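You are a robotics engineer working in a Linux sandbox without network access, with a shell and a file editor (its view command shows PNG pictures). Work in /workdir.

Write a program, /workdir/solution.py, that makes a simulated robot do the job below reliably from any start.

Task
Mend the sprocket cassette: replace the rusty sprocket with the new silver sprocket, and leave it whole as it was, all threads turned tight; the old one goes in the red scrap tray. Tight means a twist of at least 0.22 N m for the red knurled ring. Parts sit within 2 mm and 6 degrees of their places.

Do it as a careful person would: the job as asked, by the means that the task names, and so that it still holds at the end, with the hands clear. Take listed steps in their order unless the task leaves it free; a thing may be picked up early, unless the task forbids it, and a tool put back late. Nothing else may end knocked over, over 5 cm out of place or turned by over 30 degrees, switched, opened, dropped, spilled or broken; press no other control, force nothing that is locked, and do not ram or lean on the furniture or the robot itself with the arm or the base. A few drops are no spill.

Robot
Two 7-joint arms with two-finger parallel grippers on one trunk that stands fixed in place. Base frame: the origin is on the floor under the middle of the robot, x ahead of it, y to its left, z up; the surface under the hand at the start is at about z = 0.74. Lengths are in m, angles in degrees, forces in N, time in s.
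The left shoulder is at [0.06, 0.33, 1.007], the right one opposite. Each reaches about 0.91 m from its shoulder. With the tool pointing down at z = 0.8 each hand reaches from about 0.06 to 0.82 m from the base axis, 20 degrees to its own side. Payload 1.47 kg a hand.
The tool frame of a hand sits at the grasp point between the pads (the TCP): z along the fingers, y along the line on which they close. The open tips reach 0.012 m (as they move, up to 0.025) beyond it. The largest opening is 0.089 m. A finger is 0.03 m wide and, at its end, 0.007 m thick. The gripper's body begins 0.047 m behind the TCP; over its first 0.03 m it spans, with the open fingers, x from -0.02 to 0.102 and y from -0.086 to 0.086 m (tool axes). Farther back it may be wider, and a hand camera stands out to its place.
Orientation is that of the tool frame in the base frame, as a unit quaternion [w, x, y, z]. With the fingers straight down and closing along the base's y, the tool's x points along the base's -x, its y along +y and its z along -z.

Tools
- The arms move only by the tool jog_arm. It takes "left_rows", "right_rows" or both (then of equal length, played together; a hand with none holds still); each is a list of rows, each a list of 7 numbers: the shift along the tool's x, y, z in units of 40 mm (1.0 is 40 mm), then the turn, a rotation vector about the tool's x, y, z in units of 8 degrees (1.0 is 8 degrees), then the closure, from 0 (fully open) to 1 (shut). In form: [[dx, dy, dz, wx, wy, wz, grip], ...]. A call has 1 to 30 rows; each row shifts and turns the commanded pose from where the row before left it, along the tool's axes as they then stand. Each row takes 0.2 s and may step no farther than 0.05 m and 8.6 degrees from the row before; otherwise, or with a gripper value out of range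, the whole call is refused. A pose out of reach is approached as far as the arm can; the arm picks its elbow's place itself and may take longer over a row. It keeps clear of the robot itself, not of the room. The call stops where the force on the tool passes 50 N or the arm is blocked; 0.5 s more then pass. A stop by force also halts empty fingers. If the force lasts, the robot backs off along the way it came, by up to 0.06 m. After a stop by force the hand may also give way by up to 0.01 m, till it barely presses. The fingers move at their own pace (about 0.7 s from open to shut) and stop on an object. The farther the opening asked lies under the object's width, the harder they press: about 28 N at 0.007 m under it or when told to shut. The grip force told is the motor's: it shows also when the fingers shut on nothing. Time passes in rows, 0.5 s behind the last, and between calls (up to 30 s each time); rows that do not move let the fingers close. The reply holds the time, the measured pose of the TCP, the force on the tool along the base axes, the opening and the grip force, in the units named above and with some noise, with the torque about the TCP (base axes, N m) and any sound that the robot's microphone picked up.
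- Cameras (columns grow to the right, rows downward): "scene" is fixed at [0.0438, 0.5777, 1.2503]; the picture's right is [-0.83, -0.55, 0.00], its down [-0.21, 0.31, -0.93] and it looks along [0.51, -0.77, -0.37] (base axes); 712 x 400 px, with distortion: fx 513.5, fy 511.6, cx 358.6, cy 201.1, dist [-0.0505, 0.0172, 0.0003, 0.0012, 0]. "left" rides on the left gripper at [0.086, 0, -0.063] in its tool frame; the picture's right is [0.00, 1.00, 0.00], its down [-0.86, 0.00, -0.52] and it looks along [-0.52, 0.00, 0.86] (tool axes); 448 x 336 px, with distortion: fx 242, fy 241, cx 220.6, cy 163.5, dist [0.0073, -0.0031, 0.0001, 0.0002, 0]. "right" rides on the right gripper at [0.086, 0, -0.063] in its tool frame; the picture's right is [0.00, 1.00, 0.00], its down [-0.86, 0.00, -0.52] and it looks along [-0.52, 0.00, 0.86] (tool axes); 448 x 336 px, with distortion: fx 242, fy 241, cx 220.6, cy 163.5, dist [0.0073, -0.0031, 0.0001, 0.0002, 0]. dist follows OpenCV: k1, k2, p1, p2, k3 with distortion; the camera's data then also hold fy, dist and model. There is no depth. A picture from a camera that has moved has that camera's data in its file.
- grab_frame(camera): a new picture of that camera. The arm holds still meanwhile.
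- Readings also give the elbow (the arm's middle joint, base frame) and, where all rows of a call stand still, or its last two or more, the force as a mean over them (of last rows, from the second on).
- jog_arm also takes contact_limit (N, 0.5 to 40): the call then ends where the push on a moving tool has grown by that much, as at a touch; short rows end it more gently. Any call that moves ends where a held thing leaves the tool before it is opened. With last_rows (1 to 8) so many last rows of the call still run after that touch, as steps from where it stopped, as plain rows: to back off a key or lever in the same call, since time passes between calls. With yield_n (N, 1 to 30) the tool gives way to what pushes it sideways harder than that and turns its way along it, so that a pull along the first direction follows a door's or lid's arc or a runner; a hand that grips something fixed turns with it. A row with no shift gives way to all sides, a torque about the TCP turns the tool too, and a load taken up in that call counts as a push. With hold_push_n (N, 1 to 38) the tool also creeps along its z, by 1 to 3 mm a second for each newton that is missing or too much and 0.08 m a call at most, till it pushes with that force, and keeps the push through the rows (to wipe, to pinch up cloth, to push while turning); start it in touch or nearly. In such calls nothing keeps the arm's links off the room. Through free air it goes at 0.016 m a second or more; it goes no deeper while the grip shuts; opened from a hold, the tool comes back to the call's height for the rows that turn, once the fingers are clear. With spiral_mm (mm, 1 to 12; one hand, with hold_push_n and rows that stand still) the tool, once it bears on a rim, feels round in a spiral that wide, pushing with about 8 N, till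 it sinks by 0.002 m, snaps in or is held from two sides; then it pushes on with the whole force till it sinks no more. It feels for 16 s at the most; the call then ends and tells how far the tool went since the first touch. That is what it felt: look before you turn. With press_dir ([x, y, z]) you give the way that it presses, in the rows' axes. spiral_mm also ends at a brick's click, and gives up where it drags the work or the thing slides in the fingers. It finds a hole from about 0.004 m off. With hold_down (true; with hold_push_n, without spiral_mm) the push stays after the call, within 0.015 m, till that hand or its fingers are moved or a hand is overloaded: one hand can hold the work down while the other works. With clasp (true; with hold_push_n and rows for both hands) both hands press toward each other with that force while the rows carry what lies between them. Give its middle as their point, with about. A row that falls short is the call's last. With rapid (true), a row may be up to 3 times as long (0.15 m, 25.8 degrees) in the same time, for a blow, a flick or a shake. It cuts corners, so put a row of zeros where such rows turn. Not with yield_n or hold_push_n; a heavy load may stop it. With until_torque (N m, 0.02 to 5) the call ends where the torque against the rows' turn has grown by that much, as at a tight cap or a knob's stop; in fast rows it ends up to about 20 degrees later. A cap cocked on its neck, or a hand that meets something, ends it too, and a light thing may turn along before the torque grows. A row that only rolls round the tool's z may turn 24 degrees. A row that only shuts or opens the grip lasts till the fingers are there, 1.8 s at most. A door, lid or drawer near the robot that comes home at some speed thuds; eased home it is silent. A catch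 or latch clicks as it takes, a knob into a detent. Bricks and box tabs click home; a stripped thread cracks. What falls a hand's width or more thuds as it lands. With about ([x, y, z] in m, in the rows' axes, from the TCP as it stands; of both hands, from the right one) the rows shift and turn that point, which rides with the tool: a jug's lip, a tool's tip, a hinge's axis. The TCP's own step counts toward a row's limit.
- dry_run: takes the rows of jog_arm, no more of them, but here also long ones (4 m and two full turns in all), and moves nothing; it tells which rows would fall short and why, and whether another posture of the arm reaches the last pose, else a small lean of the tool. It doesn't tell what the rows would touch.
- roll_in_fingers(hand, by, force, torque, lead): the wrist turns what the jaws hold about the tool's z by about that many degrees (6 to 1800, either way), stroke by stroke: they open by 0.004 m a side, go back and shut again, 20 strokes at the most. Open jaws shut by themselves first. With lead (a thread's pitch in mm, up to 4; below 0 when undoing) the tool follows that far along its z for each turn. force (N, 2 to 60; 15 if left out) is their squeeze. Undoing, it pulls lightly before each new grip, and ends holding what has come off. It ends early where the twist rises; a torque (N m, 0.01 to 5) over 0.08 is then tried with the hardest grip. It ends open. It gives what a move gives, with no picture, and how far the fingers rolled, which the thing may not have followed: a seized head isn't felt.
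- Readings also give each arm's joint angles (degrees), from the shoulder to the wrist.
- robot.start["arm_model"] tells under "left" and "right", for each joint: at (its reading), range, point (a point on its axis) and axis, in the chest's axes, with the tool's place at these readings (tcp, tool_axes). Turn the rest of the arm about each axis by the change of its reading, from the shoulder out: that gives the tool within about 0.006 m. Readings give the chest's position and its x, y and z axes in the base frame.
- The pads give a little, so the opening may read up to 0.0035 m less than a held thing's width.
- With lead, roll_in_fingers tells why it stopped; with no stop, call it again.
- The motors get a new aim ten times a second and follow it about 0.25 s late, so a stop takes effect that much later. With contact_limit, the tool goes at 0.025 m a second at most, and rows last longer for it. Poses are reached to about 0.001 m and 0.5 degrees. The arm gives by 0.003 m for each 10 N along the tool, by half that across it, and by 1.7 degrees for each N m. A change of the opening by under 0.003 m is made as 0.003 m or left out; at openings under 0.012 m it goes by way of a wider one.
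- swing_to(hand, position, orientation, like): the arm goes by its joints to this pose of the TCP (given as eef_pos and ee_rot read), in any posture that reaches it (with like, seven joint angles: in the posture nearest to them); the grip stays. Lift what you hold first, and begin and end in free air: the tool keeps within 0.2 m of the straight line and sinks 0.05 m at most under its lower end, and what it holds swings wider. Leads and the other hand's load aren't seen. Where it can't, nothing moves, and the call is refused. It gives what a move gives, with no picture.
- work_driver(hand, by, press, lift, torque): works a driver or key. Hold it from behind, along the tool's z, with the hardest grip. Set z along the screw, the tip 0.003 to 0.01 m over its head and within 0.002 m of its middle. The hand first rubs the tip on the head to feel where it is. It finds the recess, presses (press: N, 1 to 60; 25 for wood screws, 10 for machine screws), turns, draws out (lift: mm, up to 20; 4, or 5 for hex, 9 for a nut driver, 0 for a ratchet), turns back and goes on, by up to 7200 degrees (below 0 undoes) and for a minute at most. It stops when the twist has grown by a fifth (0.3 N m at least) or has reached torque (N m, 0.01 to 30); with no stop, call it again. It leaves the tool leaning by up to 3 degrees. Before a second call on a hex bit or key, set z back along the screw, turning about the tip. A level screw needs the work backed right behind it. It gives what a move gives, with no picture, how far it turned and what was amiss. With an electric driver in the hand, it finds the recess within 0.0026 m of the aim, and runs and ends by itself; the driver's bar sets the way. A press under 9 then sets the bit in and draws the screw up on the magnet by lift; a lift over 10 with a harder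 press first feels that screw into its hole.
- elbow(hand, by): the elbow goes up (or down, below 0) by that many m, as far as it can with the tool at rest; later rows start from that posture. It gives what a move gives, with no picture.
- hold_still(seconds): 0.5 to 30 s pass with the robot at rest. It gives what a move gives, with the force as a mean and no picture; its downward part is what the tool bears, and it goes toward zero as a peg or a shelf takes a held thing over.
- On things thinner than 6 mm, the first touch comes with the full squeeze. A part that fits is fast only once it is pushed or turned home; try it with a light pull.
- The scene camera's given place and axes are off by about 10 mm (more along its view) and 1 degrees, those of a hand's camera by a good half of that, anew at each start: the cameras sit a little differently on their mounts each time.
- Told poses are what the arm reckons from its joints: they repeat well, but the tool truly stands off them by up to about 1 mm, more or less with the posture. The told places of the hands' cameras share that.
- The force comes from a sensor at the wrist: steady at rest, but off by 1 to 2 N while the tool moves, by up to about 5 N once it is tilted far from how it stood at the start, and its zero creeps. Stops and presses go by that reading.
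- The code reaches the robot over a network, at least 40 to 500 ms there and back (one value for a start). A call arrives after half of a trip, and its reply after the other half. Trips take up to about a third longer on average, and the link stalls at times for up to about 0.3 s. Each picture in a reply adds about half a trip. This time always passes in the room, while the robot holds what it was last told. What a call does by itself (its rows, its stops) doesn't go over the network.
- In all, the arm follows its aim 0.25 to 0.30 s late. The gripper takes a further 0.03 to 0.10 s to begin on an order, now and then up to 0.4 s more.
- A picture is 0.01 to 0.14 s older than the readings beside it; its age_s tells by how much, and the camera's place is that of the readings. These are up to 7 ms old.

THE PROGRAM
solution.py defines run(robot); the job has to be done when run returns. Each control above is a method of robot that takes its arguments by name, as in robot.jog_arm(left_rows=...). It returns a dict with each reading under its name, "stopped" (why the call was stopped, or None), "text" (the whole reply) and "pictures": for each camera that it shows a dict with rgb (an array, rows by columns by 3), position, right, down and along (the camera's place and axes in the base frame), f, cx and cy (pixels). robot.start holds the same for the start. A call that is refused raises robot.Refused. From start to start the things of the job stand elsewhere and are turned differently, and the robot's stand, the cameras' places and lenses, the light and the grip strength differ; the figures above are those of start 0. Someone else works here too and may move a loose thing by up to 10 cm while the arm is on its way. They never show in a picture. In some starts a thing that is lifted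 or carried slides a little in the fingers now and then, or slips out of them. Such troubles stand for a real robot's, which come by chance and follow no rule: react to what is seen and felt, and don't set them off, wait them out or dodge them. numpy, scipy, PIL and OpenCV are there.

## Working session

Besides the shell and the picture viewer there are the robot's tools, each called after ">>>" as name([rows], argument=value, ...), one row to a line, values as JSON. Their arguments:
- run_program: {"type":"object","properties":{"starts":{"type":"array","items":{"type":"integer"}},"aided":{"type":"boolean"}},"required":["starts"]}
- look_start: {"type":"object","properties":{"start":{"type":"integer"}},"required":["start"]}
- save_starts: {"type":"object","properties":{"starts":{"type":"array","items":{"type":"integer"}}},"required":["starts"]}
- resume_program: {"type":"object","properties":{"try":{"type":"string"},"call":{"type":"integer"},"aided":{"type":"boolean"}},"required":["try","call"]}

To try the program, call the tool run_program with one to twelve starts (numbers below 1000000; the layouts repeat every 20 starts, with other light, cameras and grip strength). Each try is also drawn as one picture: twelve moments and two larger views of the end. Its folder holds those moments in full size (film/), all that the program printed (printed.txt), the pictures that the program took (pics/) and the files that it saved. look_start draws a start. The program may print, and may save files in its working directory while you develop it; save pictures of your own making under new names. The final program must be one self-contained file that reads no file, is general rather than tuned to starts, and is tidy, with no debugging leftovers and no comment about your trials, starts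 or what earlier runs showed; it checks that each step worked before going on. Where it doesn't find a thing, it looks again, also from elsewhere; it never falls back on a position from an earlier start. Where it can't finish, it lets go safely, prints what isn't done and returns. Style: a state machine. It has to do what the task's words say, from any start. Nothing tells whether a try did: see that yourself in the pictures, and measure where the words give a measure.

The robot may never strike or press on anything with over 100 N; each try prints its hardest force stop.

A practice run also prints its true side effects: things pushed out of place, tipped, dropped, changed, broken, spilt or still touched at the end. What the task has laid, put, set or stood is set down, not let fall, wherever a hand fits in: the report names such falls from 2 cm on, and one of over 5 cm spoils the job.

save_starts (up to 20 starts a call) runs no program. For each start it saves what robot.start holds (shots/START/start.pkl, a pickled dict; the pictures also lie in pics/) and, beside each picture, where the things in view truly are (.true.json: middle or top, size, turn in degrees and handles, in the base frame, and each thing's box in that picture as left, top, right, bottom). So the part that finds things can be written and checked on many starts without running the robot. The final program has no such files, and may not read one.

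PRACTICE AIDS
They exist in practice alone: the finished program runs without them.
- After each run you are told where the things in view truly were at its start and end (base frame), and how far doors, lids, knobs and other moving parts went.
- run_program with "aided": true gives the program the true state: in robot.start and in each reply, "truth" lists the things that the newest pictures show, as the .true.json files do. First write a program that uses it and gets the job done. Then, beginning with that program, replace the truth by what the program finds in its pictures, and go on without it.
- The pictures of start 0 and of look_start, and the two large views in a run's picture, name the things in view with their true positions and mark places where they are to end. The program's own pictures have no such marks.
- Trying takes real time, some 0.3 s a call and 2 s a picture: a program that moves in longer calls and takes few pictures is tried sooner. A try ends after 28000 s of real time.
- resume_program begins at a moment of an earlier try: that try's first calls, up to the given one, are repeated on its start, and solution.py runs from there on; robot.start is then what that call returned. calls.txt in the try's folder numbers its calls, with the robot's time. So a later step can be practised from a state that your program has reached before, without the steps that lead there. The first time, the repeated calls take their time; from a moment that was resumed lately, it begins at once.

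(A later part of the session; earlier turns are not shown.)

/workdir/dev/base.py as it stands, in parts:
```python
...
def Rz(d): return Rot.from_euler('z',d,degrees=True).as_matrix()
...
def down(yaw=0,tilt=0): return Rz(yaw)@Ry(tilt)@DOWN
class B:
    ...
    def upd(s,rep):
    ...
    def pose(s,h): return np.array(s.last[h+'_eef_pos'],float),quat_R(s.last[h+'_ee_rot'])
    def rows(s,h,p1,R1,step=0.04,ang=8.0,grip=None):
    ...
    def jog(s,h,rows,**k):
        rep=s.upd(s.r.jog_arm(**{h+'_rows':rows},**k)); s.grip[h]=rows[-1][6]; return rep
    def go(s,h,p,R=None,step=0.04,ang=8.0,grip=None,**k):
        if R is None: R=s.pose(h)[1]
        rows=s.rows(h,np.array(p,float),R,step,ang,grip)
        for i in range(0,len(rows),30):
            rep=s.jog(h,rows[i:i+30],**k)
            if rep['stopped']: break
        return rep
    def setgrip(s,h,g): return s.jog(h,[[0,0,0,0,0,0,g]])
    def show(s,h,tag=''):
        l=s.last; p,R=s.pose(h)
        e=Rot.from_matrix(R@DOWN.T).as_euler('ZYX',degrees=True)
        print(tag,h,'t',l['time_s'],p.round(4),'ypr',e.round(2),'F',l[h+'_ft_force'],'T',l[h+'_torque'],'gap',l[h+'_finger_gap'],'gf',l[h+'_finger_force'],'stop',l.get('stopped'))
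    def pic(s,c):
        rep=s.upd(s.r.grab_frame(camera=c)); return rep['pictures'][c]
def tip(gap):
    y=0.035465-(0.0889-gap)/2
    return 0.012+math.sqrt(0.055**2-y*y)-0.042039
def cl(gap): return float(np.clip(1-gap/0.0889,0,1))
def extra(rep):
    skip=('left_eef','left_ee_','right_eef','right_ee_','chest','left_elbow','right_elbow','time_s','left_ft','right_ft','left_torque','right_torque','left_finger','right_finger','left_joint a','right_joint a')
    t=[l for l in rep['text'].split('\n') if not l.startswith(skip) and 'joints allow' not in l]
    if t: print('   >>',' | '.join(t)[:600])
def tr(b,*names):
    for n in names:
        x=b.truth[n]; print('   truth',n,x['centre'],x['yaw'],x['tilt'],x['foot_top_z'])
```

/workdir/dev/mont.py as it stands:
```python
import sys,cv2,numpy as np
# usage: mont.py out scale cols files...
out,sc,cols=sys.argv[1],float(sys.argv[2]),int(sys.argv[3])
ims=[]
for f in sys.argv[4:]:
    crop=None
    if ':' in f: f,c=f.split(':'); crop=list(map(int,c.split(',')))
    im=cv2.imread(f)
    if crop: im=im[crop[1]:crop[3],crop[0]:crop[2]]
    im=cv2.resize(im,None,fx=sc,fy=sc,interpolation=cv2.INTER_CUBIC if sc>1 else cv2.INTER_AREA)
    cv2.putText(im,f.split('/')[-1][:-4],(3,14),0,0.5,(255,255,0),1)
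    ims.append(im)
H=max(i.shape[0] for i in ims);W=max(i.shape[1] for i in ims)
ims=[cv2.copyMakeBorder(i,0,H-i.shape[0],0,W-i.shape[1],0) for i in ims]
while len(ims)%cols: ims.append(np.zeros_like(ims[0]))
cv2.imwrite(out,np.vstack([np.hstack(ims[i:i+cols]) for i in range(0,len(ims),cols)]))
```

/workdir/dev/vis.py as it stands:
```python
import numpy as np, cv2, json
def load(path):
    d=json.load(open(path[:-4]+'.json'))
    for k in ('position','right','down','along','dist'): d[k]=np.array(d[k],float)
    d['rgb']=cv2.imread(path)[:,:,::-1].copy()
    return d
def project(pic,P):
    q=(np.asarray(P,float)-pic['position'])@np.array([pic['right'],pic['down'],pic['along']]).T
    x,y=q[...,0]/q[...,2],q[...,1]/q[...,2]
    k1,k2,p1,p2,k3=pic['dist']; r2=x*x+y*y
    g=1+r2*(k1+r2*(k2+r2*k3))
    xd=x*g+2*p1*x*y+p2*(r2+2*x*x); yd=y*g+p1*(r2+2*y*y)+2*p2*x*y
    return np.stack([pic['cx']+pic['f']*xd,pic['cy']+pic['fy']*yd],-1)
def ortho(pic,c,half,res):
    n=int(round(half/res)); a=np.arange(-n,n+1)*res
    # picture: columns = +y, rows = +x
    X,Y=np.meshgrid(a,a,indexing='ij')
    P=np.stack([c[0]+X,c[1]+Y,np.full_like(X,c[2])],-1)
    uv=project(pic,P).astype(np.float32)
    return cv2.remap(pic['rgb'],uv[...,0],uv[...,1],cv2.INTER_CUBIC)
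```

>>> run_program(starts=[0], aided=true)

```text
start 0: the program ran to its end; ended at 220 s after 23 calls; force stops 0; side effects: cassette ring is still touched; picture: runs/003_start0/film.png
truly, at the start (base frame, m): new silver sprocket middle [0.504, 0.053, 0.766], turned -73.0 degrees; gold sprocket middle [0.53, -0.07, 0.879], turned -90.0 degrees; black sprocket middle [0.53, -0.07, 0.884], turned -90.0 degrees; red knurled ring middle [0.53, -0.07, 0.888], turned -90.0 degrees; rusty sprocket middle [0.53, -0.07, 0.874], turned -90.0 degrees; scrap tray top [0.445, -0.216, 0.744], turned -64.0 degrees; sprocket board middle [0.518, 0.137, 0.754], turned -73.0 degrees; red scrap tray middle [0.445, -0.216, 0.752], turned -64.0 degrees; red peg cap middle [0.505, 0.318, 0.763], turned -90.0 degrees; brass striker ring middle [0.551, 0.318, 0.763], turned -90.0 degrees; red peg cap middle [0.505, 0.37, 0.763], turned -90.0 degrees
truly, at the end (base frame, m): new silver sprocket middle [0.504, 0.053, 0.766], turned -73.0 degrees; gold sprocket middle [0.53, -0.07, 0.879], turned -90.0 degrees; black sprocket middle [0.53, -0.07, 0.884], turned -90.0 degrees; red knurled ring middle [0.53, -0.07, 0.9], turned 28.0 degrees; rusty sprocket middle [0.53, -0.07, 0.874], turned -90.0 degrees; scrap tray top [0.445, -0.216, 0.744], turned -64.0 degrees; red scrap tray middle [0.445, -0.216, 0.752], turned -64.0 degrees; sprocket board middle [0.518, 0.137, 0.754], turned -73.0 degrees; cassette leaflet middle [0.818, 0.003, 0.873], turned -88.0 degrees
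along as the tool got
0.02422212581766065
black top left t 21.0 [ 0.5301 -0.0703  0.9102] ypr [-0.23  0.23 -0.  ] F [-0.5, -0.1, 0.5] T [0.03, -0.07, 0.02] gap 0.0463 gf 0.0 stop stopped in row 14 (left hand): the force on the tool changed by as much as was asked; the commanded pose now lies on the row's line, as far along as the tool got
   >> stopped in row 14 (left hand): the force on the tool changed by as much as was asked; the commanded pose now lies on the row's line, as far along as the tool got
0.02310564013426001
 left t 21.9 [ 0.5301 -0.0705  0.9122] ypr [ 0.34 -0.34  0.34] F [-0.3, 0.0, 0.0] T [0.01, -0.04, 0.0] gap 0.0463 gf 0.1 stop None
grip left t 23.3 [ 0.53   -0.0697  0.9121] ypr [ 0.34 -0.46  0.11] F [-0.4, 0.3, 0.6] T [0.23, -0.01, -0.01] gap 0.04 gf 24.7 stop None
roll left t 76.5 [ 0.5298 -0.0699  0.9144] ypr [-179.77    0.23   -0.57] F [-0.3, -0.2, 0.0] T [0.04, -0.05, 0.0] gap 0.0601 gf 0.1 stop None
   >> left_mean force: [-0.19, -0.07, 0.01] | right_mean force: [-0.05, 0.08, -0.06] | fingers rolled: -720.0 | strokes: 5
   truth red knurled ring [0.53, -0.07, 0.89] -91.0 0 [0.884, 0.897]
{'stopped': None, 'time_s': 76.5, 'fingers rolled': -720.0, 'strokes': 5}
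roll left t 143.2 [ 0.5296 -0.0701  0.9166] ypr [-179.77    0.     -0.69] F [-0.3, -0.4, 0.0] T [0.07, -0.05, 0.01] gap 0.0601 gf 0.1 stop None
   >> left_mean force: [-0.17, -0.27, 0.05] | right_mean force: [-0.24, 0.23, -0.06] | fingers rolled: -720.0 | strokes: 6
   truth red knurled ring [0.53, -0.07, 0.893] -92.0 0 [0.886, 0.899]
{'stopped': None, 'time_s': 143.2, 'fingers rolled': -720.0, 'strokes': 6}
roll left t 211.4 [ 0.5302 -0.0698  0.9183] ypr [-1.7885e+02  1.2000e-01 -5.7000e-01] F [-0.2, -0.3, -0.4] T [0.06, -0.03, -0.01] gap 0.0601 gf 0.0 stop None
   >> left_mean force: [-0.25, -0.21, -0.36] | right_mean force: [-0.3, 0.2, -0.08] | fingers rolled: -720.0 | strokes: 6
   truth red knurled ring [0.53, -0.07, 0.895] -91.0 0 [0.888, 0.901]
{'stopped': None, 'time_s': 211.4, 'fingers rolled': -720.0, 'strokes': 6}
roll left t 219.9 [ 0.5302 -0.07    0.9237] ypr [-59.07   0.5    0.64] F [0.1, 0.1, -0.5] T [0.0, 0.0, -0.01] gap 0.04 gf 27.5 stop it has come off its thread and is still held
   >> fingers rolled: -120.0 | strokes: 2 | stopped: it has come off its thread and is still held
   truth red knurled ring [0.53, -0.07, 0.9] 28.0 1 [0.893, 0.907]
{'stopped': 'it has come off its thread and is still held', 'time_s': 219.9, 'fingers rolled': -120.0, 'strokes': 2}
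```

```bash
cd /workdir; head -c 2000 runs/003_start0/printed.txt; cat runs/003_start0/calls.txt; python3 dev/mont.py /tmp/a.png 2 2 $(ls runs/003_start0/pics/*left.png | sed -n '3p;7p')
```

```text
 left t 2.2 [ 0.53   -0.0705  0.9705] ypr [ 0.23  0.   -0.11] F [-0.3, 0.1, -0.3] T [-0.03, -0.04, 0.0] gap 0.026 gf 0.0 stop None
 left t 3.4 [ 0.5305 -0.0691  0.9241] ypr [-0.34  0.11  0.11] F [-0.3, 0.0, 0.2] T [0.0, -0.03, 0.01] gap 0.026 gf 0.0 stop None
ring top left t 5.7 [ 0.5303 -0.0697  0.9199] ypr [-0.34  0.11 -0.  ] F [-0.1, 0.3, 0.4] T [-0.01, 0.01, 0.01] gap 0.026 gf 0.0 stop stopped in row 8 (left hand): the force on the tool changed by as much as was asked; the commanded pose now lies on the row's line, as far along as the tool got
   >> stopped in row 8 (left hand): the force on the tool changed by as much as was asked; the commanded pose now lies on the row's line, as far along as the tool got
0.0248142567401426
still left t 7.0 [ 0.5303 -0.0698  0.9199] ypr [-0.34  0.11 -0.  ] F [-0.3, 0.1, 0.3] T [0.0, -0.01, 0.0] gap 0.026 gf 0.1 stop None
   >> left_mean force: [-0.18, 0.18, 0.27] | right_mean force: [-0.07, 0.1, -0.09]
axle top left t 14.4 [ 0.53   -0.07    0.9274] ypr [0.11 0.11 0.11] F [-0.5, 0.1, 0.3] T [0.0, -0.05, 0.01] gap 0.0 gf 22.8 stop stopped in row 16 (left hand): the force on the tool changed by as much as was asked; the commanded pose now lies on the row's line, as far along as the tool got
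   >> stopped in row 16 (left hand): the force on the tool changed by as much as was asked; the commanded pose now lies on the row's line, as far along as the tool got
0.02422212581766065
black top left t 21.0 [ 0.5301 -0.0703  0.9102] ypr [-0.23  0.23 -0.  ] F [-0.5, -0.1, 0.5] T [0.03, -0.07, 0.02] gap 0.0463 gf 0.0 stop stopped in row 14 (left hand): the force on the tool changed by as much as was asked; the commanded pose now lies on the row's line, as far along as the tool got
   >> stopped in row 14 (left hand): the force on the tool changed by as much as was asked; the commanded pose now lies on the row's line, as far along as the tool got
0.02310564013426001
 left t 21.9 [ 0.5301 -0.0705  0.9122] ypr [ 0.34 -0.34  0.34] F [-0.3, 0.0, 01 2.2 s jog_arm
2 3.4 s jog_arm
3 5.7 s jog_arm
4 7.0 s jog_arm
5 8.7 s jog_arm
6 10.6 s jog_arm
7 14.4 s jog_arm
8 15.3 s jog_arm
9 16.6 s jog_arm
10 17.6 s jog_arm
11 21.0 s jog_arm
12 21.9 s jog_arm
13 22.1 s grab_frame
14 23.3 s jog_arm
15 23.5 s grab_frame
16 76.5 s roll_in_fingers
17 76.8 s grab_frame
18 143.2 s roll_in_fingers
19 143.6 s grab_frame
20 211.4 s roll_in_fingers
21 211.6 s grab_frame
22 219.9 s roll_in_fingers
23 220.1 s grab_frame
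```

View /tmp/a.png

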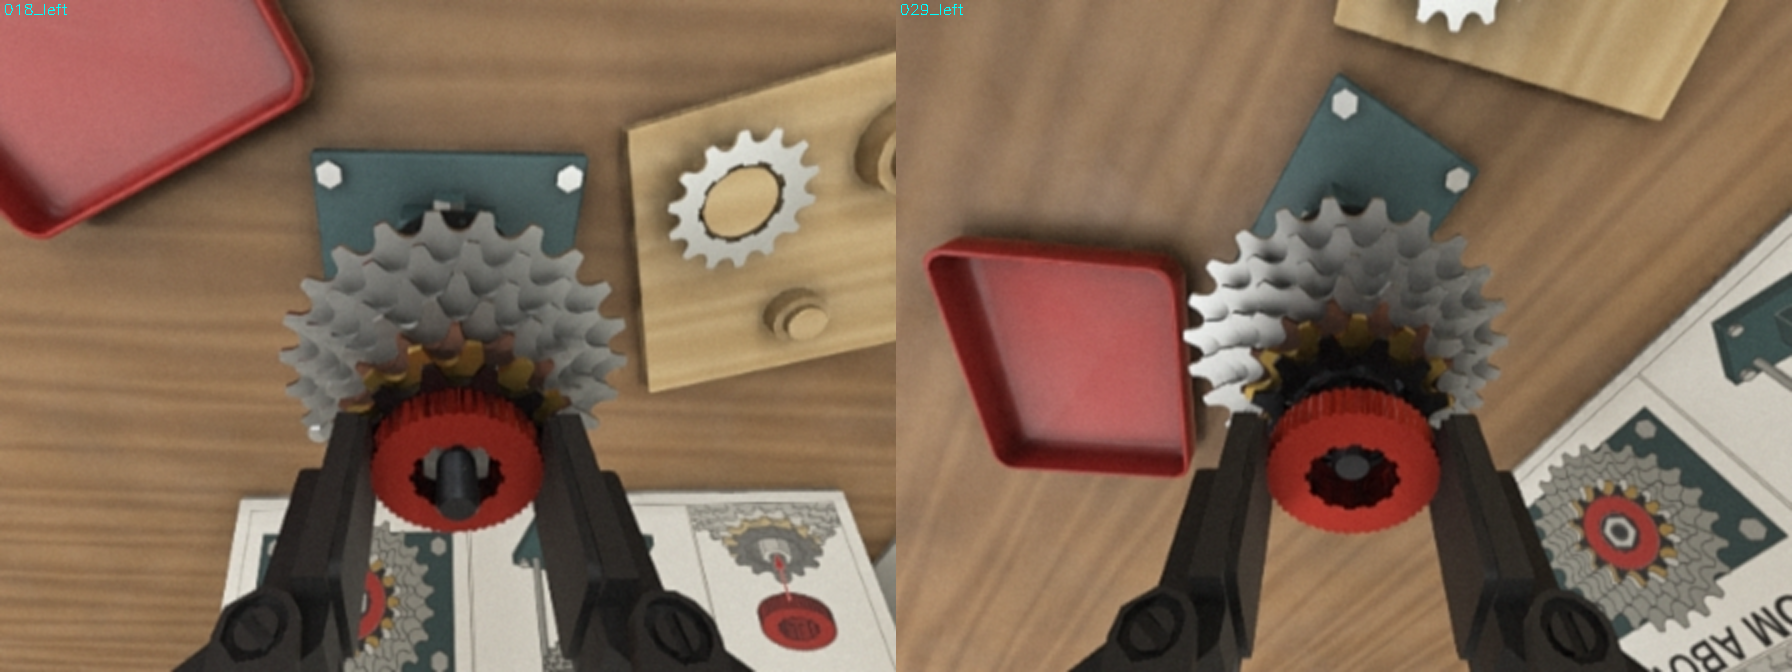

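```bash
cd /workdir; python3 -c "
import sys; sys.path.insert(0,'dev')
from vis import *
p=load('runs/002_start0/pics/014_left.png')
ims=[]
for z in (0.752,0.768):
    a=ortho(p,[0.518,0.137,z],0.14,0.0003)
    M=cv2.getRotationMatrix2D((467,467),-17,1); a=cv2.warpAffine(a,M,(935,935))
    for k in range(-12,13):
        x=int(467+k*0.01/0.0003); cv2.line(a,(x,0),(x,12 if k%5 else 30),(0,0,255),1); cv2.line(a,(0,x),(12 if k%5 else 30,x),(0,0,255),1)
    ims.append(a)
cv2.imwrite('/tmp/a.png',np.hstack(ims)[:,:,::-1])
"
```

```text
(no output)
```

View /tmp/a.png

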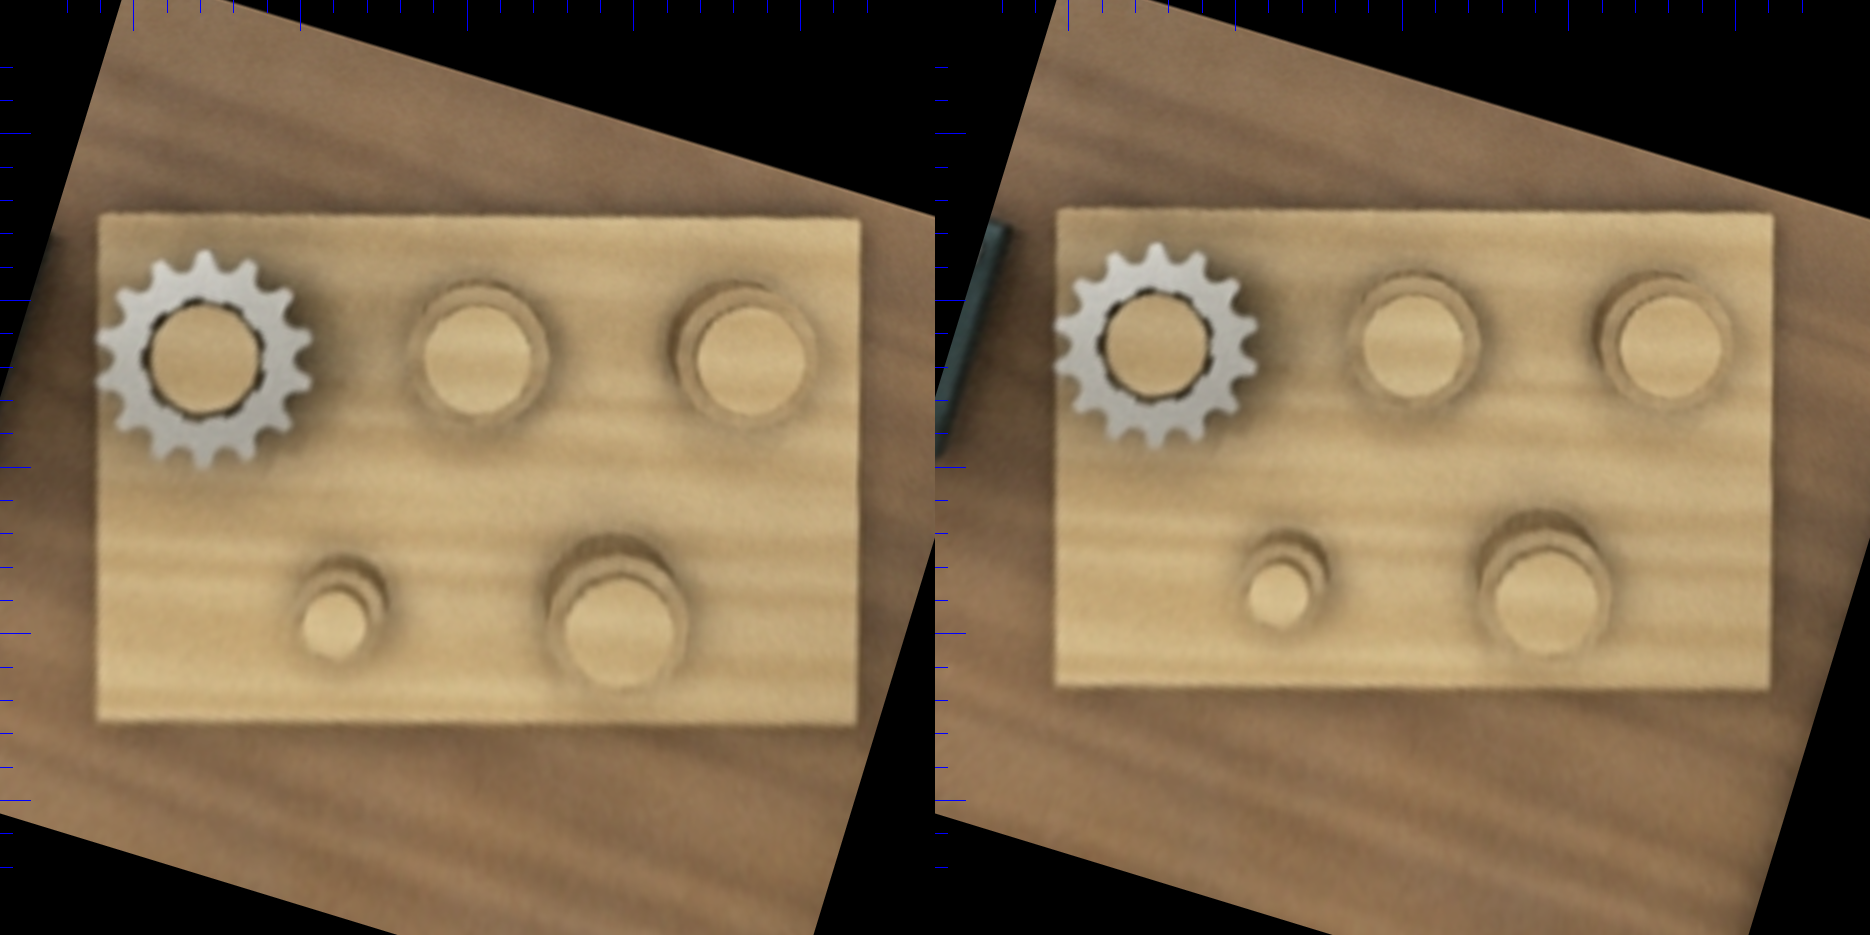

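```bash
cd /workdir; cat > dev/e3.py <<'EOF'
def peg(k):
    xy={'silver':(0.076,-0.038),'a':(0,-0.038),'b':(-0.076,-0.038),'ring':(0.038,0.038),'c':(-0.038,0.038)}[k]
    return np.array([0.518,0.137,0])+Rz(-73)@np.array([*xy,0])
def at(c,z): return [c[0],c[1],z]
def run(robot):
    b=B(robot); h='left'; b.grip[h]=cl(0.033)
    c=np.array([0.53,-0.07,0])
    p,R=b.pose(h)
    b.go(h,at(p,0.96),step=0.01); b.show(h,'lifted')
    b.go(h,at(c,0.96),down()); b.pic(h); tr(b,'red knurled ring')
    q=peg('ring')
    b.go(h,at(q,0.96),down(17)); b.go(h,at(q,0.81),down(17)); b.pic(h); tr(b,'red knurled ring')
    rep=b.go(h,at(q,0.78),down(17),step=0.002,contact_limit=3); b.show(h,'ring down'); b.pic(h); tr(b,'red knurled ring')
    b.setgrip(h,cl(0.05)); b.go(h,at(q,0.84)); b.pic(h); tr(b,'red knurled ring')
    for name,d,top,k in [('black sprocket',0.052,0.8866,'a'),('gold sprocket',0.056,0.8816,'c'),('rusty sprocket',0.060,0.8766,'b')]:
        b.go(h,at(b.pose(h)[0],0.96)); b.go(h,at(c,0.96),down(),grip=cl(d+0.008)); b.go(h,at(c,0.925),down()); b.pic(h)
        z=top-0.004+tip(d)
        b.go(h,at(c,z),down(),step=0.005,contact_limit=4); b.show(h,name+' around')
        b.setgrip(h,cl(d-0.008)); b.show(h,'grip'); b.pic(h); tr(b,name)
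        for dz in (0.003,0.008,0.015,0.04):
            b.go(h,at(c,z+dz),down(),step=0.002 if dz<0.02 else 0.01); b.show(h,'lift')
        b.pic(h); tr(b,name)
        q=peg(k)
        b.go(h,at(c,0.96),down());b.go(h,at(q,0.96),down(17)); b.go(h,at(q,0.80),down(17)); b.pic(h); tr(b,name)
        rep=b.go(h,at(q,0.775),down(17),step=0.002,contact_limit=3); b.show(h,'down'); b.pic(h); tr(b,name)
        b.setgrip(h,cl(d+0.01)); b.go(h,at(q,0.83)); b.pic(h); tr(b,name)
    b.go(h,at(b.pose(h)[0],0.96)); b.go(h,at(c,0.96),down(),grip=0); b.go(h,at(c,0.91),down()); b.pic(h)
    b.go(h,at(c+[0.03,0,0],0.92),down(0,12)); b.pic(h)
EOF
cat dev/base.py dev/e3.py > solution.py
```

```text
(no output)
```

>>> resume_program(try="003_start0", call=22, aided=true)

```text
start 0: the program ran to its end; ended at 355 s after 83 calls; force stops 1, the hardest at 52 N; side effects: none; picture: runs/004_start0/film.png
truly, at the start (base frame, m): new silver sprocket middle [0.504, 0.053, 0.766], turned -73.0 degrees; gold sprocket middle [0.53, -0.07, 0.879], turned -90.0 degrees; black sprocket middle [0.53, -0.07, 0.884], turned -90.0 degrees; red knurled ring middle [0.53, -0.07, 0.888], turned -90.0 degrees; rusty sprocket middle [0.53, -0.07, 0.874], turned -90.0 degrees; scrap tray top [0.445, -0.216, 0.744], turned -64.0 degrees; sprocket board middle [0.518, 0.137, 0.754], turned -73.0 degrees; red scrap tray middle [0.445, -0.216, 0.752], turned -64.0 degrees; red peg cap middle [0.505, 0.318, 0.763], turned -90.0 degrees; brass striker ring middle [0.551, 0.318, 0.763], turned -90.0 degrees; red peg cap middle [0.505, 0.37, 0.763], turned -90.0 degrees
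truly, at the end (base frame, m): new silver sprocket middle [0.504, 0.053, 0.766], turned -73.0 degrees; gold sprocket middle [0.53, -0.069, 0.879], turned -90.0 degrees; black sprocket middle [0.53, -0.069, 0.884], turned -90.0 degrees; red knurled ring middle [0.557, 0.081, 0.758], turned 98.0 degrees; rusty sprocket middle [0.53, -0.069, 0.874], turned -90.0 degrees; scrap tray top [0.445, -0.216, 0.744], turned -64.0 degrees; sprocket board middle [0.518, 0.137, 0.754], turned -73.0 degrees; red scrap tray middle [0.445, -0.216, 0.752], turned -64.0 degrees; cassette leaflet middle [0.818, 0.003, 0.873], turned -88.0 degrees; brass striker ring middle [0.551, 0.318, 0.763], turned -90.0 degrees; dome board middle [0.567, 0.344, 0.752], turned -90.0 degrees; bell dome middle [0.615, 0.344, 0.765], turned -90.0 degrees
] T [0.5, 0.07, 0.62] gap 0.0504 gf 9.5 stop None
lift left t 299.4 [ 0.4869 -0.0542  0.8805] ypr [-6.84  3.53  5.19] F [-5.3, 10.0, 5.8] T [0.17, -0.02, 0.28] gap 0.0463 gf 7.4 stop stopped in row 18 (left hand): the force on the tool passed its limit at 52 N (the readings are from after the stop); the commanded pose is now the measured one
lift left t 306.1 [ 0.487  -0.0546  0.8804] ypr [-6.95  3.65  5.18] F [-6.0, 10.6, 5.7] T [0.19, -0.05, 0.28] gap 0.0476 gf 4.7 stop None
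lift left t 307.2 [ 0.487  -0.0546  0.8804] ypr [-6.95  3.65  5.18] F [-5.8, 10.7, 5.7] T [0.17, -0.02, 0.29] gap 0.0476 gf 4.9 stop None
   truth gold sprocket [0.53, -0.07, 0.879] -91.0 0 [0.877, 0.882]
   truth gold sprocket [0.53, -0.07, 0.879] -91.0 0 [0.877, 0.882]
down left t 312.8 [ 0.4895 -0.0393  0.8774] ypr [-5.98  2.66  4.69] F [-1.2, 4.5, 2.9] T [0.0, -0.08, 0.03] gap 0.0455 gf 0.0 stop stopped in row 6 (left hand): the force on the tool changed by as much as was asked; the commanded pose now lies on the row's line, as far along as the tool got
   truth gold sprocket [0.53, -0.07, 0.879] -91.0 0 [0.877, 0.882]
   truth gold sprocket [0.53, -0.07, 0.879] -91.0 0 [0.877, 0.882]
rusty sprocket around left t 326.7 [ 0.5188 -0.0363  0.9241] ypr [-5.49  0.67  1.92] F [-0.1, 0.2, -0.1] T [-0.03, -0.01, 0.0] gap 0.0689 gf 0.2 stop None
grip left t 327.8 [ 0.5186 -0.0371  0.9267] ypr [-5.61  0.54  1.58] F [-1.2, -1.3, 4.3] T [-0.15, -0.06, -0.05] gap 0.0525 gf 1.8 stop None
   truth rusty sprocket [0.53, -0.07, 0.874] -90.0 0 [0.872, 0.877]
lift left t 333.7 [ 0.5037 -0.0641  0.898 ] ypr [-9.16  1.13  2.67] F [1.8, 1.8, 5.9] T [0.04, -0.11, 0.02] gap 0.0543 gf 0.7 stop None
lift left t 334.8 [ 0.5037 -0.0641  0.8977] ypr [-9.04  1.21  2.2 ] F [-0.4, 1.1, 5.7] T [0.04, -0.13, 0.02] gap 0.0543 gf 1.7 stop None
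lift left t 335.9 [ 0.5046 -0.0641  0.8978] ypr [-9.05  0.72  1.78] F [-2.5, 1.8, 6.3] T [0.01, -0.03, 0.06] gap 0.0541 gf 0.6 stop None
lift left t 336.8 [ 0.5046 -0.0641  0.8977] ypr [-9.05  0.72  1.78] F [-0.7, 1.2, 5.8] T [-0.01, -0.05, 0.04] gap 0.0543 gf 1.5 stop None
   truth rusty sprocket [0.53, -0.07, 0.874] -90.0 0 [0.872, 0.877]
   truth rusty sprocket [0.53, -0.069, 0.874] -90.0 0 [0.872, 0.877]
down left t 346.1 [0.4596 0.1991 0.7753] ypr [17.14  0.02 -0.11] F [-0.2, -0.1, 0.0] T [0.03, -0.05, 0.01] gap 0.052 gf 0.0 stop None
   truth rusty sprocket [0.53, -0.069, 0.874] -90.0 0 [0.872, 0.877]
   truth rusty sprocket [0.53, -0.069, 0.874] -90.0 0 [0.872, 0.877]
```

```bash
cd /workdir; cut -c1-220 runs/004_start0/printed.txt | head -40; cat runs/004_start0/calls.txt | sed -n 22,60p
```

```text
lifted left t 221.4 [ 0.53   -0.0695  0.9601] ypr [-58.98   0.49   0.64] F [-0.3, -0.1, -0.3] T [0.01, -0.04, -0.01] gap 0.04 gf 28.0 stop None
   truth red knurled ring [0.531, -0.069, 0.937] 75.0 1 [0.93, 0.943]
   truth red knurled ring [0.552, 0.054, 0.871] 95.0 1 [0.865, 0.878]
ring down left t 238.1 [0.5563 0.0797 0.8327] ypr [10.91  0.32  0.26] F [-0.3, -0.1, -0.5] T [0.03, -0.04, 0.0] gap 0.04 gf 27.9 stop None
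   truth red knurled ring [0.556, 0.08, 0.809] 98.0 1 [0.802, 0.815]
   truth red knurled ring [0.557, 0.081, 0.758] 98.0 11 [0.748, 0.769]
black sprocket around left t 251.8 [ 0.5171 -0.0287  0.908 ] ypr [-4.33  1.24  2.36] F [0.1, 0.8, 1.6] T [0.01, -0.06, 0.01] gap 0.0601 gf 0.1 stop stopped in row 29 (left hand): the force on the tool changed by as much 
grip left t 252.9 [ 0.5169 -0.0299  0.9114] ypr [-4.68  1.22  1.67] F [0.8, -1.4, 6.3] T [-0.17, -0.13, 0.01] gap 0.0445 gf 1.5 stop None
   truth black sprocket [0.53, -0.07, 0.884] -90.0 0 [0.882, 0.887]
lift left t 258.3 [ 0.5086 -0.0501  0.8975] ypr [-7.09  1.27  1.99] F [1.0, 0.4, 2.8] T [-0.04, -0.13, 0.02] gap 0.046 gf 0.0 stop None
lift left t 259.8 [ 0.5088 -0.0516  0.8983] ypr [-7.55  1.27  1.87] F [-1.4, 1.0, 2.5] T [-0.04, -0.04, 0.0] gap 0.046 gf 0.0 stop None
lift left t 261.7 [ 0.5093 -0.053   0.8999] ypr [-7.55  1.04  1.77] F [-0.7, 0.7, 2.6] T [-0.03, -0.03, 0.0] gap 0.046 gf 0.5 stop None
lift left t 262.6 [ 0.5095 -0.053   0.9001] ypr [-7.55  1.04  1.77] F [0.3, -0.3, 3.2] T [-0.05, -0.03, 0.01] gap 0.046 gf 0.0 stop None
   truth black sprocket [0.53, -0.07, 0.884] -90.0 0 [0.882, 0.887]
   truth black sprocket [0.53, -0.069, 0.884] -90.0 0 [0.882, 0.887]
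down left t 271.4 [0.4821 0.1265 0.7756] ypr [16.55  0.    0.  ] F [0.1, -0.2, 0.3] T [0.04, 0.0, 0.01] gap 0.0439 gf 0.1 stop None
   truth black sprocket [0.53, -0.069, 0.884] -90.0 0 [0.882, 0.887]
   truth black sprocket [0.53, -0.069, 0.884] -90.0 0 [0.882, 0.887]
gold sprocket around left t 285.1 [ 0.4912 -0.0228  0.8968] ypr [-2.58  2.47  2.81] F [-0.9, 0.8, 1.8] T [-0.01, -0.06, -0.01] gap 0.0653 gf 0.2 stop stopped in row 30 (left hand): the force on the tool changed by as muc
grip left t 286.2 [ 0.4907 -0.0223  0.8968] ypr [-2.7   2.36  2.7 ] F [-0.6, 0.4, 2.8] T [-0.06, -0.1, -0.02] gap 0.0484 gf 0.0 stop None
   truth gold sprocket [0.53, -0.07, 0.879] -90.0 0 [0.877, 0.882]
lift left t 295.0 [ 0.487  -0.0554  0.8802] ypr [-7.46  3.04  4.4 ] F [-10.6, 22.1, 8.2] T [0.5, 0.07, 0.62] gap 0.0504 gf 9.5 stop None
lift left t 299.4 [ 0.4869 -0.0542  0.8805] ypr [-6.84  3.53  5.19] F [-5.3, 10.0, 5.8] T [0.17, -0.02, 0.28] gap 0.0463 gf 7.4 stop stopped in row 18 (left hand): the force on the tool passed its limit at 52 N (the read
lift left t 306.1 [ 0.487  -0.0546  0.8804] ypr [-6.95  3.65  5.18] F [-6.0, 10.6, 5.7] T [0.19, -0.05, 0.28] gap 0.0476 gf 4.7 stop None
lift left t 307.2 [ 0.487  -0.0546  0.8804] ypr [-6.95  3.65  5.18] F [-5.8, 10.7, 5.7] T [0.17, -0.02, 0.29] gap 0.0476 gf 4.9 stop None
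   truth gold sprocket [0.53, -0.07, 0.879] -91.0 0 [0.877, 0.882]
   truth gold sprocket [0.53, -0.07, 0.879] -91.0 0 [0.877, 0.882]
down left t 312.8 [ 0.4895 -0.0393  0.8774] ypr [-5.98  2.66  4.69] F [-1.2, 4.5, 2.9] T [0.0, -0.08, 0.03] gap 0.0455 gf 0.0 stop stopped in row 6 (left hand): the force on the tool changed by as much as was asked; the 
   truth gold sprocket [0.53, -0.07, 0.879] -91.0 0 [0.877, 0.882]
   truth gold sprocket [0.53, -0.07, 0.879] -91.0 0 [0.877, 0.882]
rusty sprocket around left t 326.7 [ 0.5188 -0.0363  0.9241] ypr [-5.49  0.67  1.92] F [-0.1, 0.2, -0.1] T [-0.03, -0.01, 0.0] gap 0.0689 gf 0.2 stop None
grip left t 327.8 [ 0.5186 -0.0371  0.9267] ypr [-5.61  0.54  1.58] F [-1.2, -1.3, 4.3] T [-0.15, -0.06, -0.05] gap 0.0525 gf 1.8 stop None
   truth rusty sprocket [0.53, -0.07, 0.874] -90.0 0 [0.872, 0.877]
lift left t 333.7 [ 0.5037 -0.0641  0.898 ] ypr [-9.16  1.13  2.67] F [1.8, 1.8, 5.9] T [0.04, -0.11, 0.02] gap 0.0543 gf 0.7 stop None
lift left t 334.8 [ 0.5037 -0.0641  0.8977] ypr [-9.04  1.21  2.2 ] F [-0.4, 1.1, 5.7] T [0.04, -0.13, 0.02] gap 0.0543 gf 1.7 stop None
lift left t 335.9 [ 0.5046 -0.0641  0.8978] ypr [-9.05  0.72  1.78] F [-2.5, 1.8, 6.3] T [0.01, -0.03, 0.06] gap 0.0541 gf 0.6 stop None
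lift left t 336.8 [ 0.5046 -0.0641  0.8977] ypr [-9.05  0.72  1.78] F [-0.7, 1.2, 5.8] T [-0.01, -0.05, 0.04] gap 0.0543 gf 1.5 stop None
   truth rusty sprocket [0.53, -0.07, 0.874] -90.0 0 [0.872, 0.877]
   truth rusty sprocket [0.53, -0.069, 0.874] -90.0 0 [0.872, 0.877]
down left t 346.1 [0.4596 0.1991 0.7753] ypr [17.14  0.02 -0.11] F [-0.2, -0.1, 0.0] T [0.03, -0.05, 0.01] gap 0.052 gf 0.0 stop None
22 219.9 s roll_in_fingers
23 221.4 s jog_arm
24 224.3 s jog_arm
25 224.5 s grab_frame
26 225.9 s jog_arm
27 228.0 s jog_arm
28 228.2 s grab_frame
29 235.0 s jog_arm
30 236.2 s jog_arm
31 238.1 s jog_arm
32 238.2 s grab_frame
33 239.4 s jog_arm
34 240.5 s jog_arm
35 240.7 s grab_frame
36 242.1 s jog_arm
37 244.0 s jog_arm
38 244.9 s jog_arm
39 245.1 s grab_frame
40 251.8 s jog_arm
41 252.9 s jog_arm
42 253.1 s grab_frame
43 258.3 s jog_arm
44 259.8 s jog_arm
45 261.7 s jog_arm
46 262.6 s jog_arm
47 262.8 s grab_frame
48 263.8 s jog_arm
49 266.3 s jog_arm
50 267.8 s jog_arm
51 268.0 s grab_frame
52 271.4 s jog_arm
53 271.6 s grab_frame
54 272.8 s jog_arm
55 273.9 s jog_arm
56 274.1 s grab_frame
57 275.7 s jog_arm
58 276.9 s jog_arm
59 277.8 s jog_arm
60 278.0 s grab_frame
```

View /workdir/runs/004_start0/film.png

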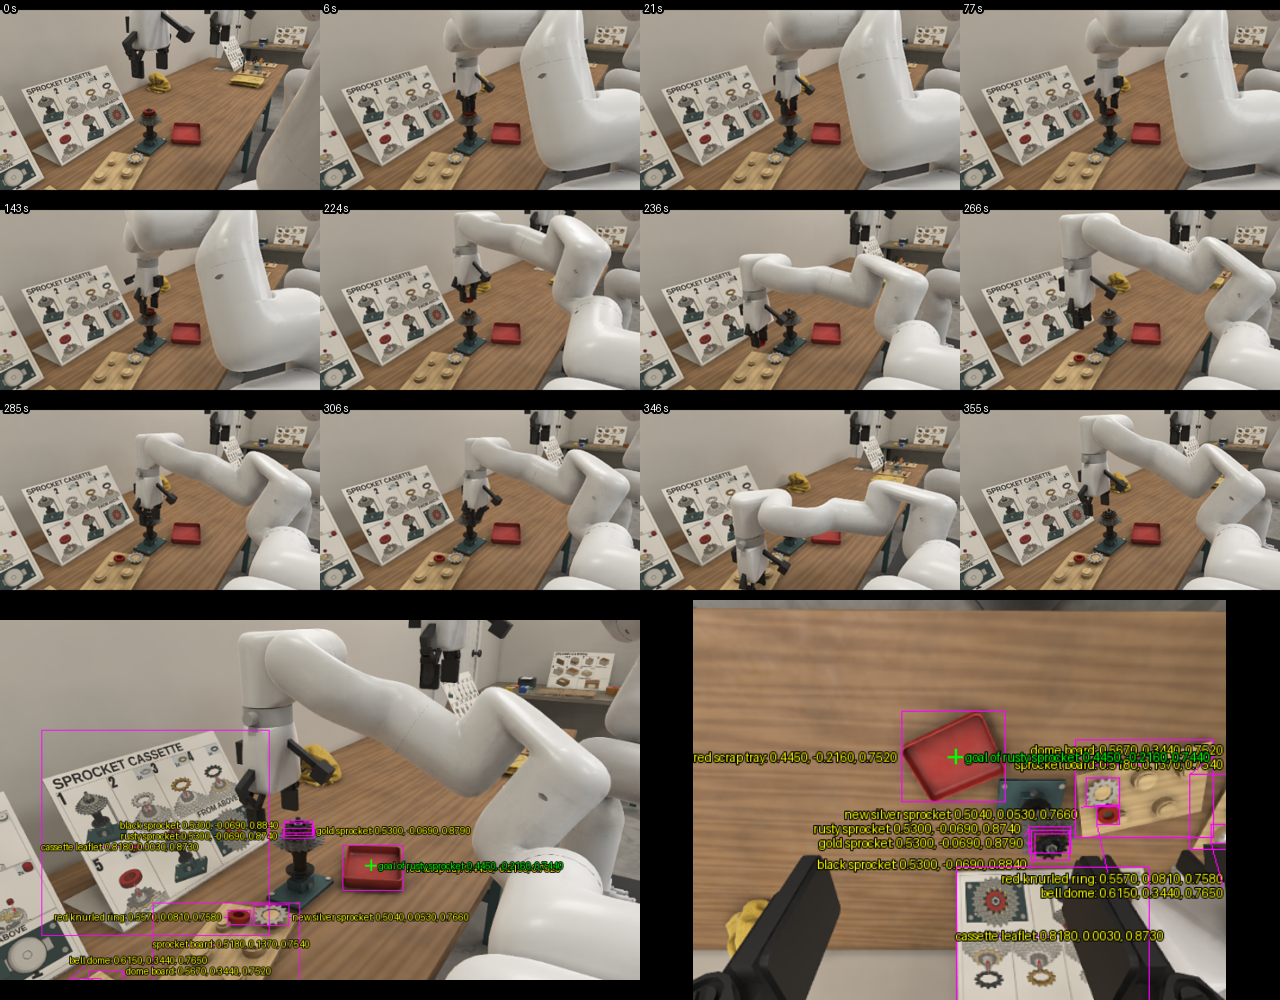

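```bash
cd /workdir; cat > dev/e4.py <<'EOF'
def at(c,z): return [c[0],c[1],z]
def run(robot):
    b=B(robot); h='left'; b.grip[h]=cl(0.033)
    def sh(tag,rep):
        b.show(h,tag); print('    J',b.last['left_joint angles'],b.last['left_elbow'],b.last.get("left joints allow a turn about the tool's z of")); extra(rep)
    sh('start',robot.start)
    c=np.array([0.53,-0.07,0])
    p,R=b.pose(h)
    sh('lift',b.go(h,at(p,0.96),step=0.01))
    r=robot.dry_run(left_rows=b.rows(h,np.array(at(c,0.96)),down())); print(r['text'], r.keys())
    sh('turn',b.go(h,at(c,0.96),down()))
    sh('still',b.jog(h,[[0,0,0,0,0,0,b.grip[h]]]*3))
    sh('turn',b.go(h,at(c,0.96),down()))
    sh('elbow',b.upd(robot.elbow(hand=h,by=0.2)))
    sh('turn',b.go(h,at(c,0.96),down()))
    sh('swing',b.upd(robot.swing_to(hand=h,position=[0.53,-0.07,0.97],orientation=[0,0,1,0],like=[42.1, 29.4, -2.4, 73.1, 1.2, 77.4, -140.2])))
EOF
cat dev/base.py dev/e4.py > solution.py
```

```text
(no output)
```

>>> resume_program(try="003_start0", call=22, aided=true)

```text
start 0: the program ran to its end; ended at 237 s after 8 calls; force stops 0; side effects: cassette ring is still touched; picture: runs/005_start0/film.png
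truly, at the start (base frame, m): new silver sprocket middle [0.504, 0.053, 0.766], turned -73.0 degrees; gold sprocket middle [0.53, -0.07, 0.879], turned -90.0 degrees; black sprocket middle [0.53, -0.07, 0.884], turned -90.0 degrees; red knurled ring middle [0.53, -0.07, 0.888], turned -90.0 degrees; rusty sprocket middle [0.53, -0.07, 0.874], turned -90.0 degrees; scrap tray top [0.445, -0.216, 0.744], turned -64.0 degrees; sprocket board middle [0.518, 0.137, 0.754], turned -73.0 degrees; red scrap tray middle [0.445, -0.216, 0.752], turned -64.0 degrees; red peg cap middle [0.505, 0.318, 0.763], turned -90.0 degrees; brass striker ring middle [0.551, 0.318, 0.763], turned -90.0 degrees; red peg cap middle [0.505, 0.37, 0.763], turned -90.0 degrees
truly, at the end (base frame, m): new silver sprocket middle [0.504, 0.053, 0.766], turned -73.0 degrees; gold sprocket middle [0.53, -0.07, 0.879], turned -91.0 degrees; black sprocket middle [0.53, -0.07, 0.884], turned -91.0 degrees; red knurled ring middle [0.527, -0.07, 0.947], turned 80.0 degrees; rusty sprocket middle [0.53, -0.07, 0.874], turned -91.0 degrees; scrap tray top [0.445, -0.216, 0.744], turned -64.0 degrees; red scrap tray middle [0.445, -0.216, 0.752], turned -64.0 degrees; sprocket board middle [0.518, 0.137, 0.754], turned -73.0 degrees; cassette leaflet middle [0.818, 0.003, 0.873], turned -88.0 degrees
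d
lift left t 221.4 [ 0.53   -0.0695  0.9601] ypr [-58.98   0.49   0.64] F [-0.3, -0.1, -0.3] T [0.01, -0.04, -0.01] gap 0.04 gf 28.0 stop None
    J [50.6, 30.6, -13.8, 77.1, 6.6, 73.4, 157.7] [0.1921, 0.189, 1.2331] [350.0, -20.0]
left hand would fall short: row 7, 8 (row 7: joint 7 at its end (1 is at the shoulder); short by 0.0 m and 5.0 degrees; another posture of the arm reaches the last pose) dict_keys(['stopped', 'text', 'left hand would fall short', 'truth', 'pictures'])
turn left t 224.5 [ 0.5306 -0.0689  0.9602] ypr [-12.17   0.15   0.33] F [-0.2, -0.3, -0.3] T [0.06, -0.03, -0.01] gap 0.04 gf 27.5 stop None
    J [82.8, 75.1, -103.3, 71.8, 79.1, 107.1, 175.4] [0.1459, 0.059, 1.094] [360.0, 0.0]
   >> left hand out of reach, approached as far as the arm can: row 7 (row 7: joint 7 at its end (1 is at the shoulder); short by 0.0 m and 5.0 degrees)
still left t 226.6 [ 0.53   -0.0706  0.9598] ypr [-12.17   0.16   0.44] F [-0.2, -0.3, -0.5] T [0.07, -0.03, -0.01] gap 0.04 gf 27.7 stop None
    J [82.9, 75.1, -103.2, 71.6, 79.1, 107.1, 175.6] [0.145, 0.0581, 1.0939] [360.0, 0.0]
   >> left_mean force: [-0.34, -0.29, -0.34] | right_mean force: [-0.17, 0.12, -0.06]
turn left t 227.5 [ 0.5307 -0.0692  0.9602] ypr [-11.71   0.     0.  ] F [-0.3, -0.3, -0.5] T [0.05, -0.04, -0.01] gap 0.04 gf 27.6 stop None
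    J [80.6, 82.7, -113.3, 72.2, 89.9, 114.4, 175.2] [0.155, 0.054, 1.0651] [350.0, 0.0]
   >> left hand out of reach, approached as far as the arm can: row 1 (row 1: joint 7 at its end (1 is at the shoulder); short by 0.0 m and 5.0 degrees)
elbow left t 228.5 [ 0.5299 -0.07    0.9601] ypr [-1.171e+01 -1.100e-01  1.000e-02] F [0.0, -0.5, -0.3] T [0.08, -0.01, -0.01] gap 0.04 gf 27.8 stop None
    J [81.3, 81.4, -111.7, 72.3, 88.1, 113.1, 175.2] [0.1519, 0.054, 1.07] [350.0, 0.0]
   >> left hand out of reach, approached as far as the arm can: row 1
turn left t 229.4 [ 0.53   -0.0698  0.9602] ypr [-1.171e+01 -1.100e-01  1.000e-02] F [-0.1, -0.4, -0.5] T [0.07, -0.02, 0.0] gap 0.04 gf 28.0 stop None
    J [81.2, 81.4, -111.7, 72.3, 88.1, 113.1, 175.2] [0.1519, 0.054, 1.07] [350.0, 0.0]
   >> left hand out of reach, approached as far as the arm can: row 1 (row 1: joint 7 at its end (1 is at the shoulder); short by 0.0 m and 6.0 degrees)
swing left t 236.4 [ 0.5297 -0.0699  0.9701] ypr [0.   0.11 0.23] F [-0.1, -0.4, -0.2] T [0.08, -0.02, 0.0] gap 0.0393 gf 28.5 stop None
    J [41.7, 29.9, -1.8, 75.8, 0.8, 74.6, -140.0] [0.2041, 0.204, 1.235] [350.0, 0.0]
```

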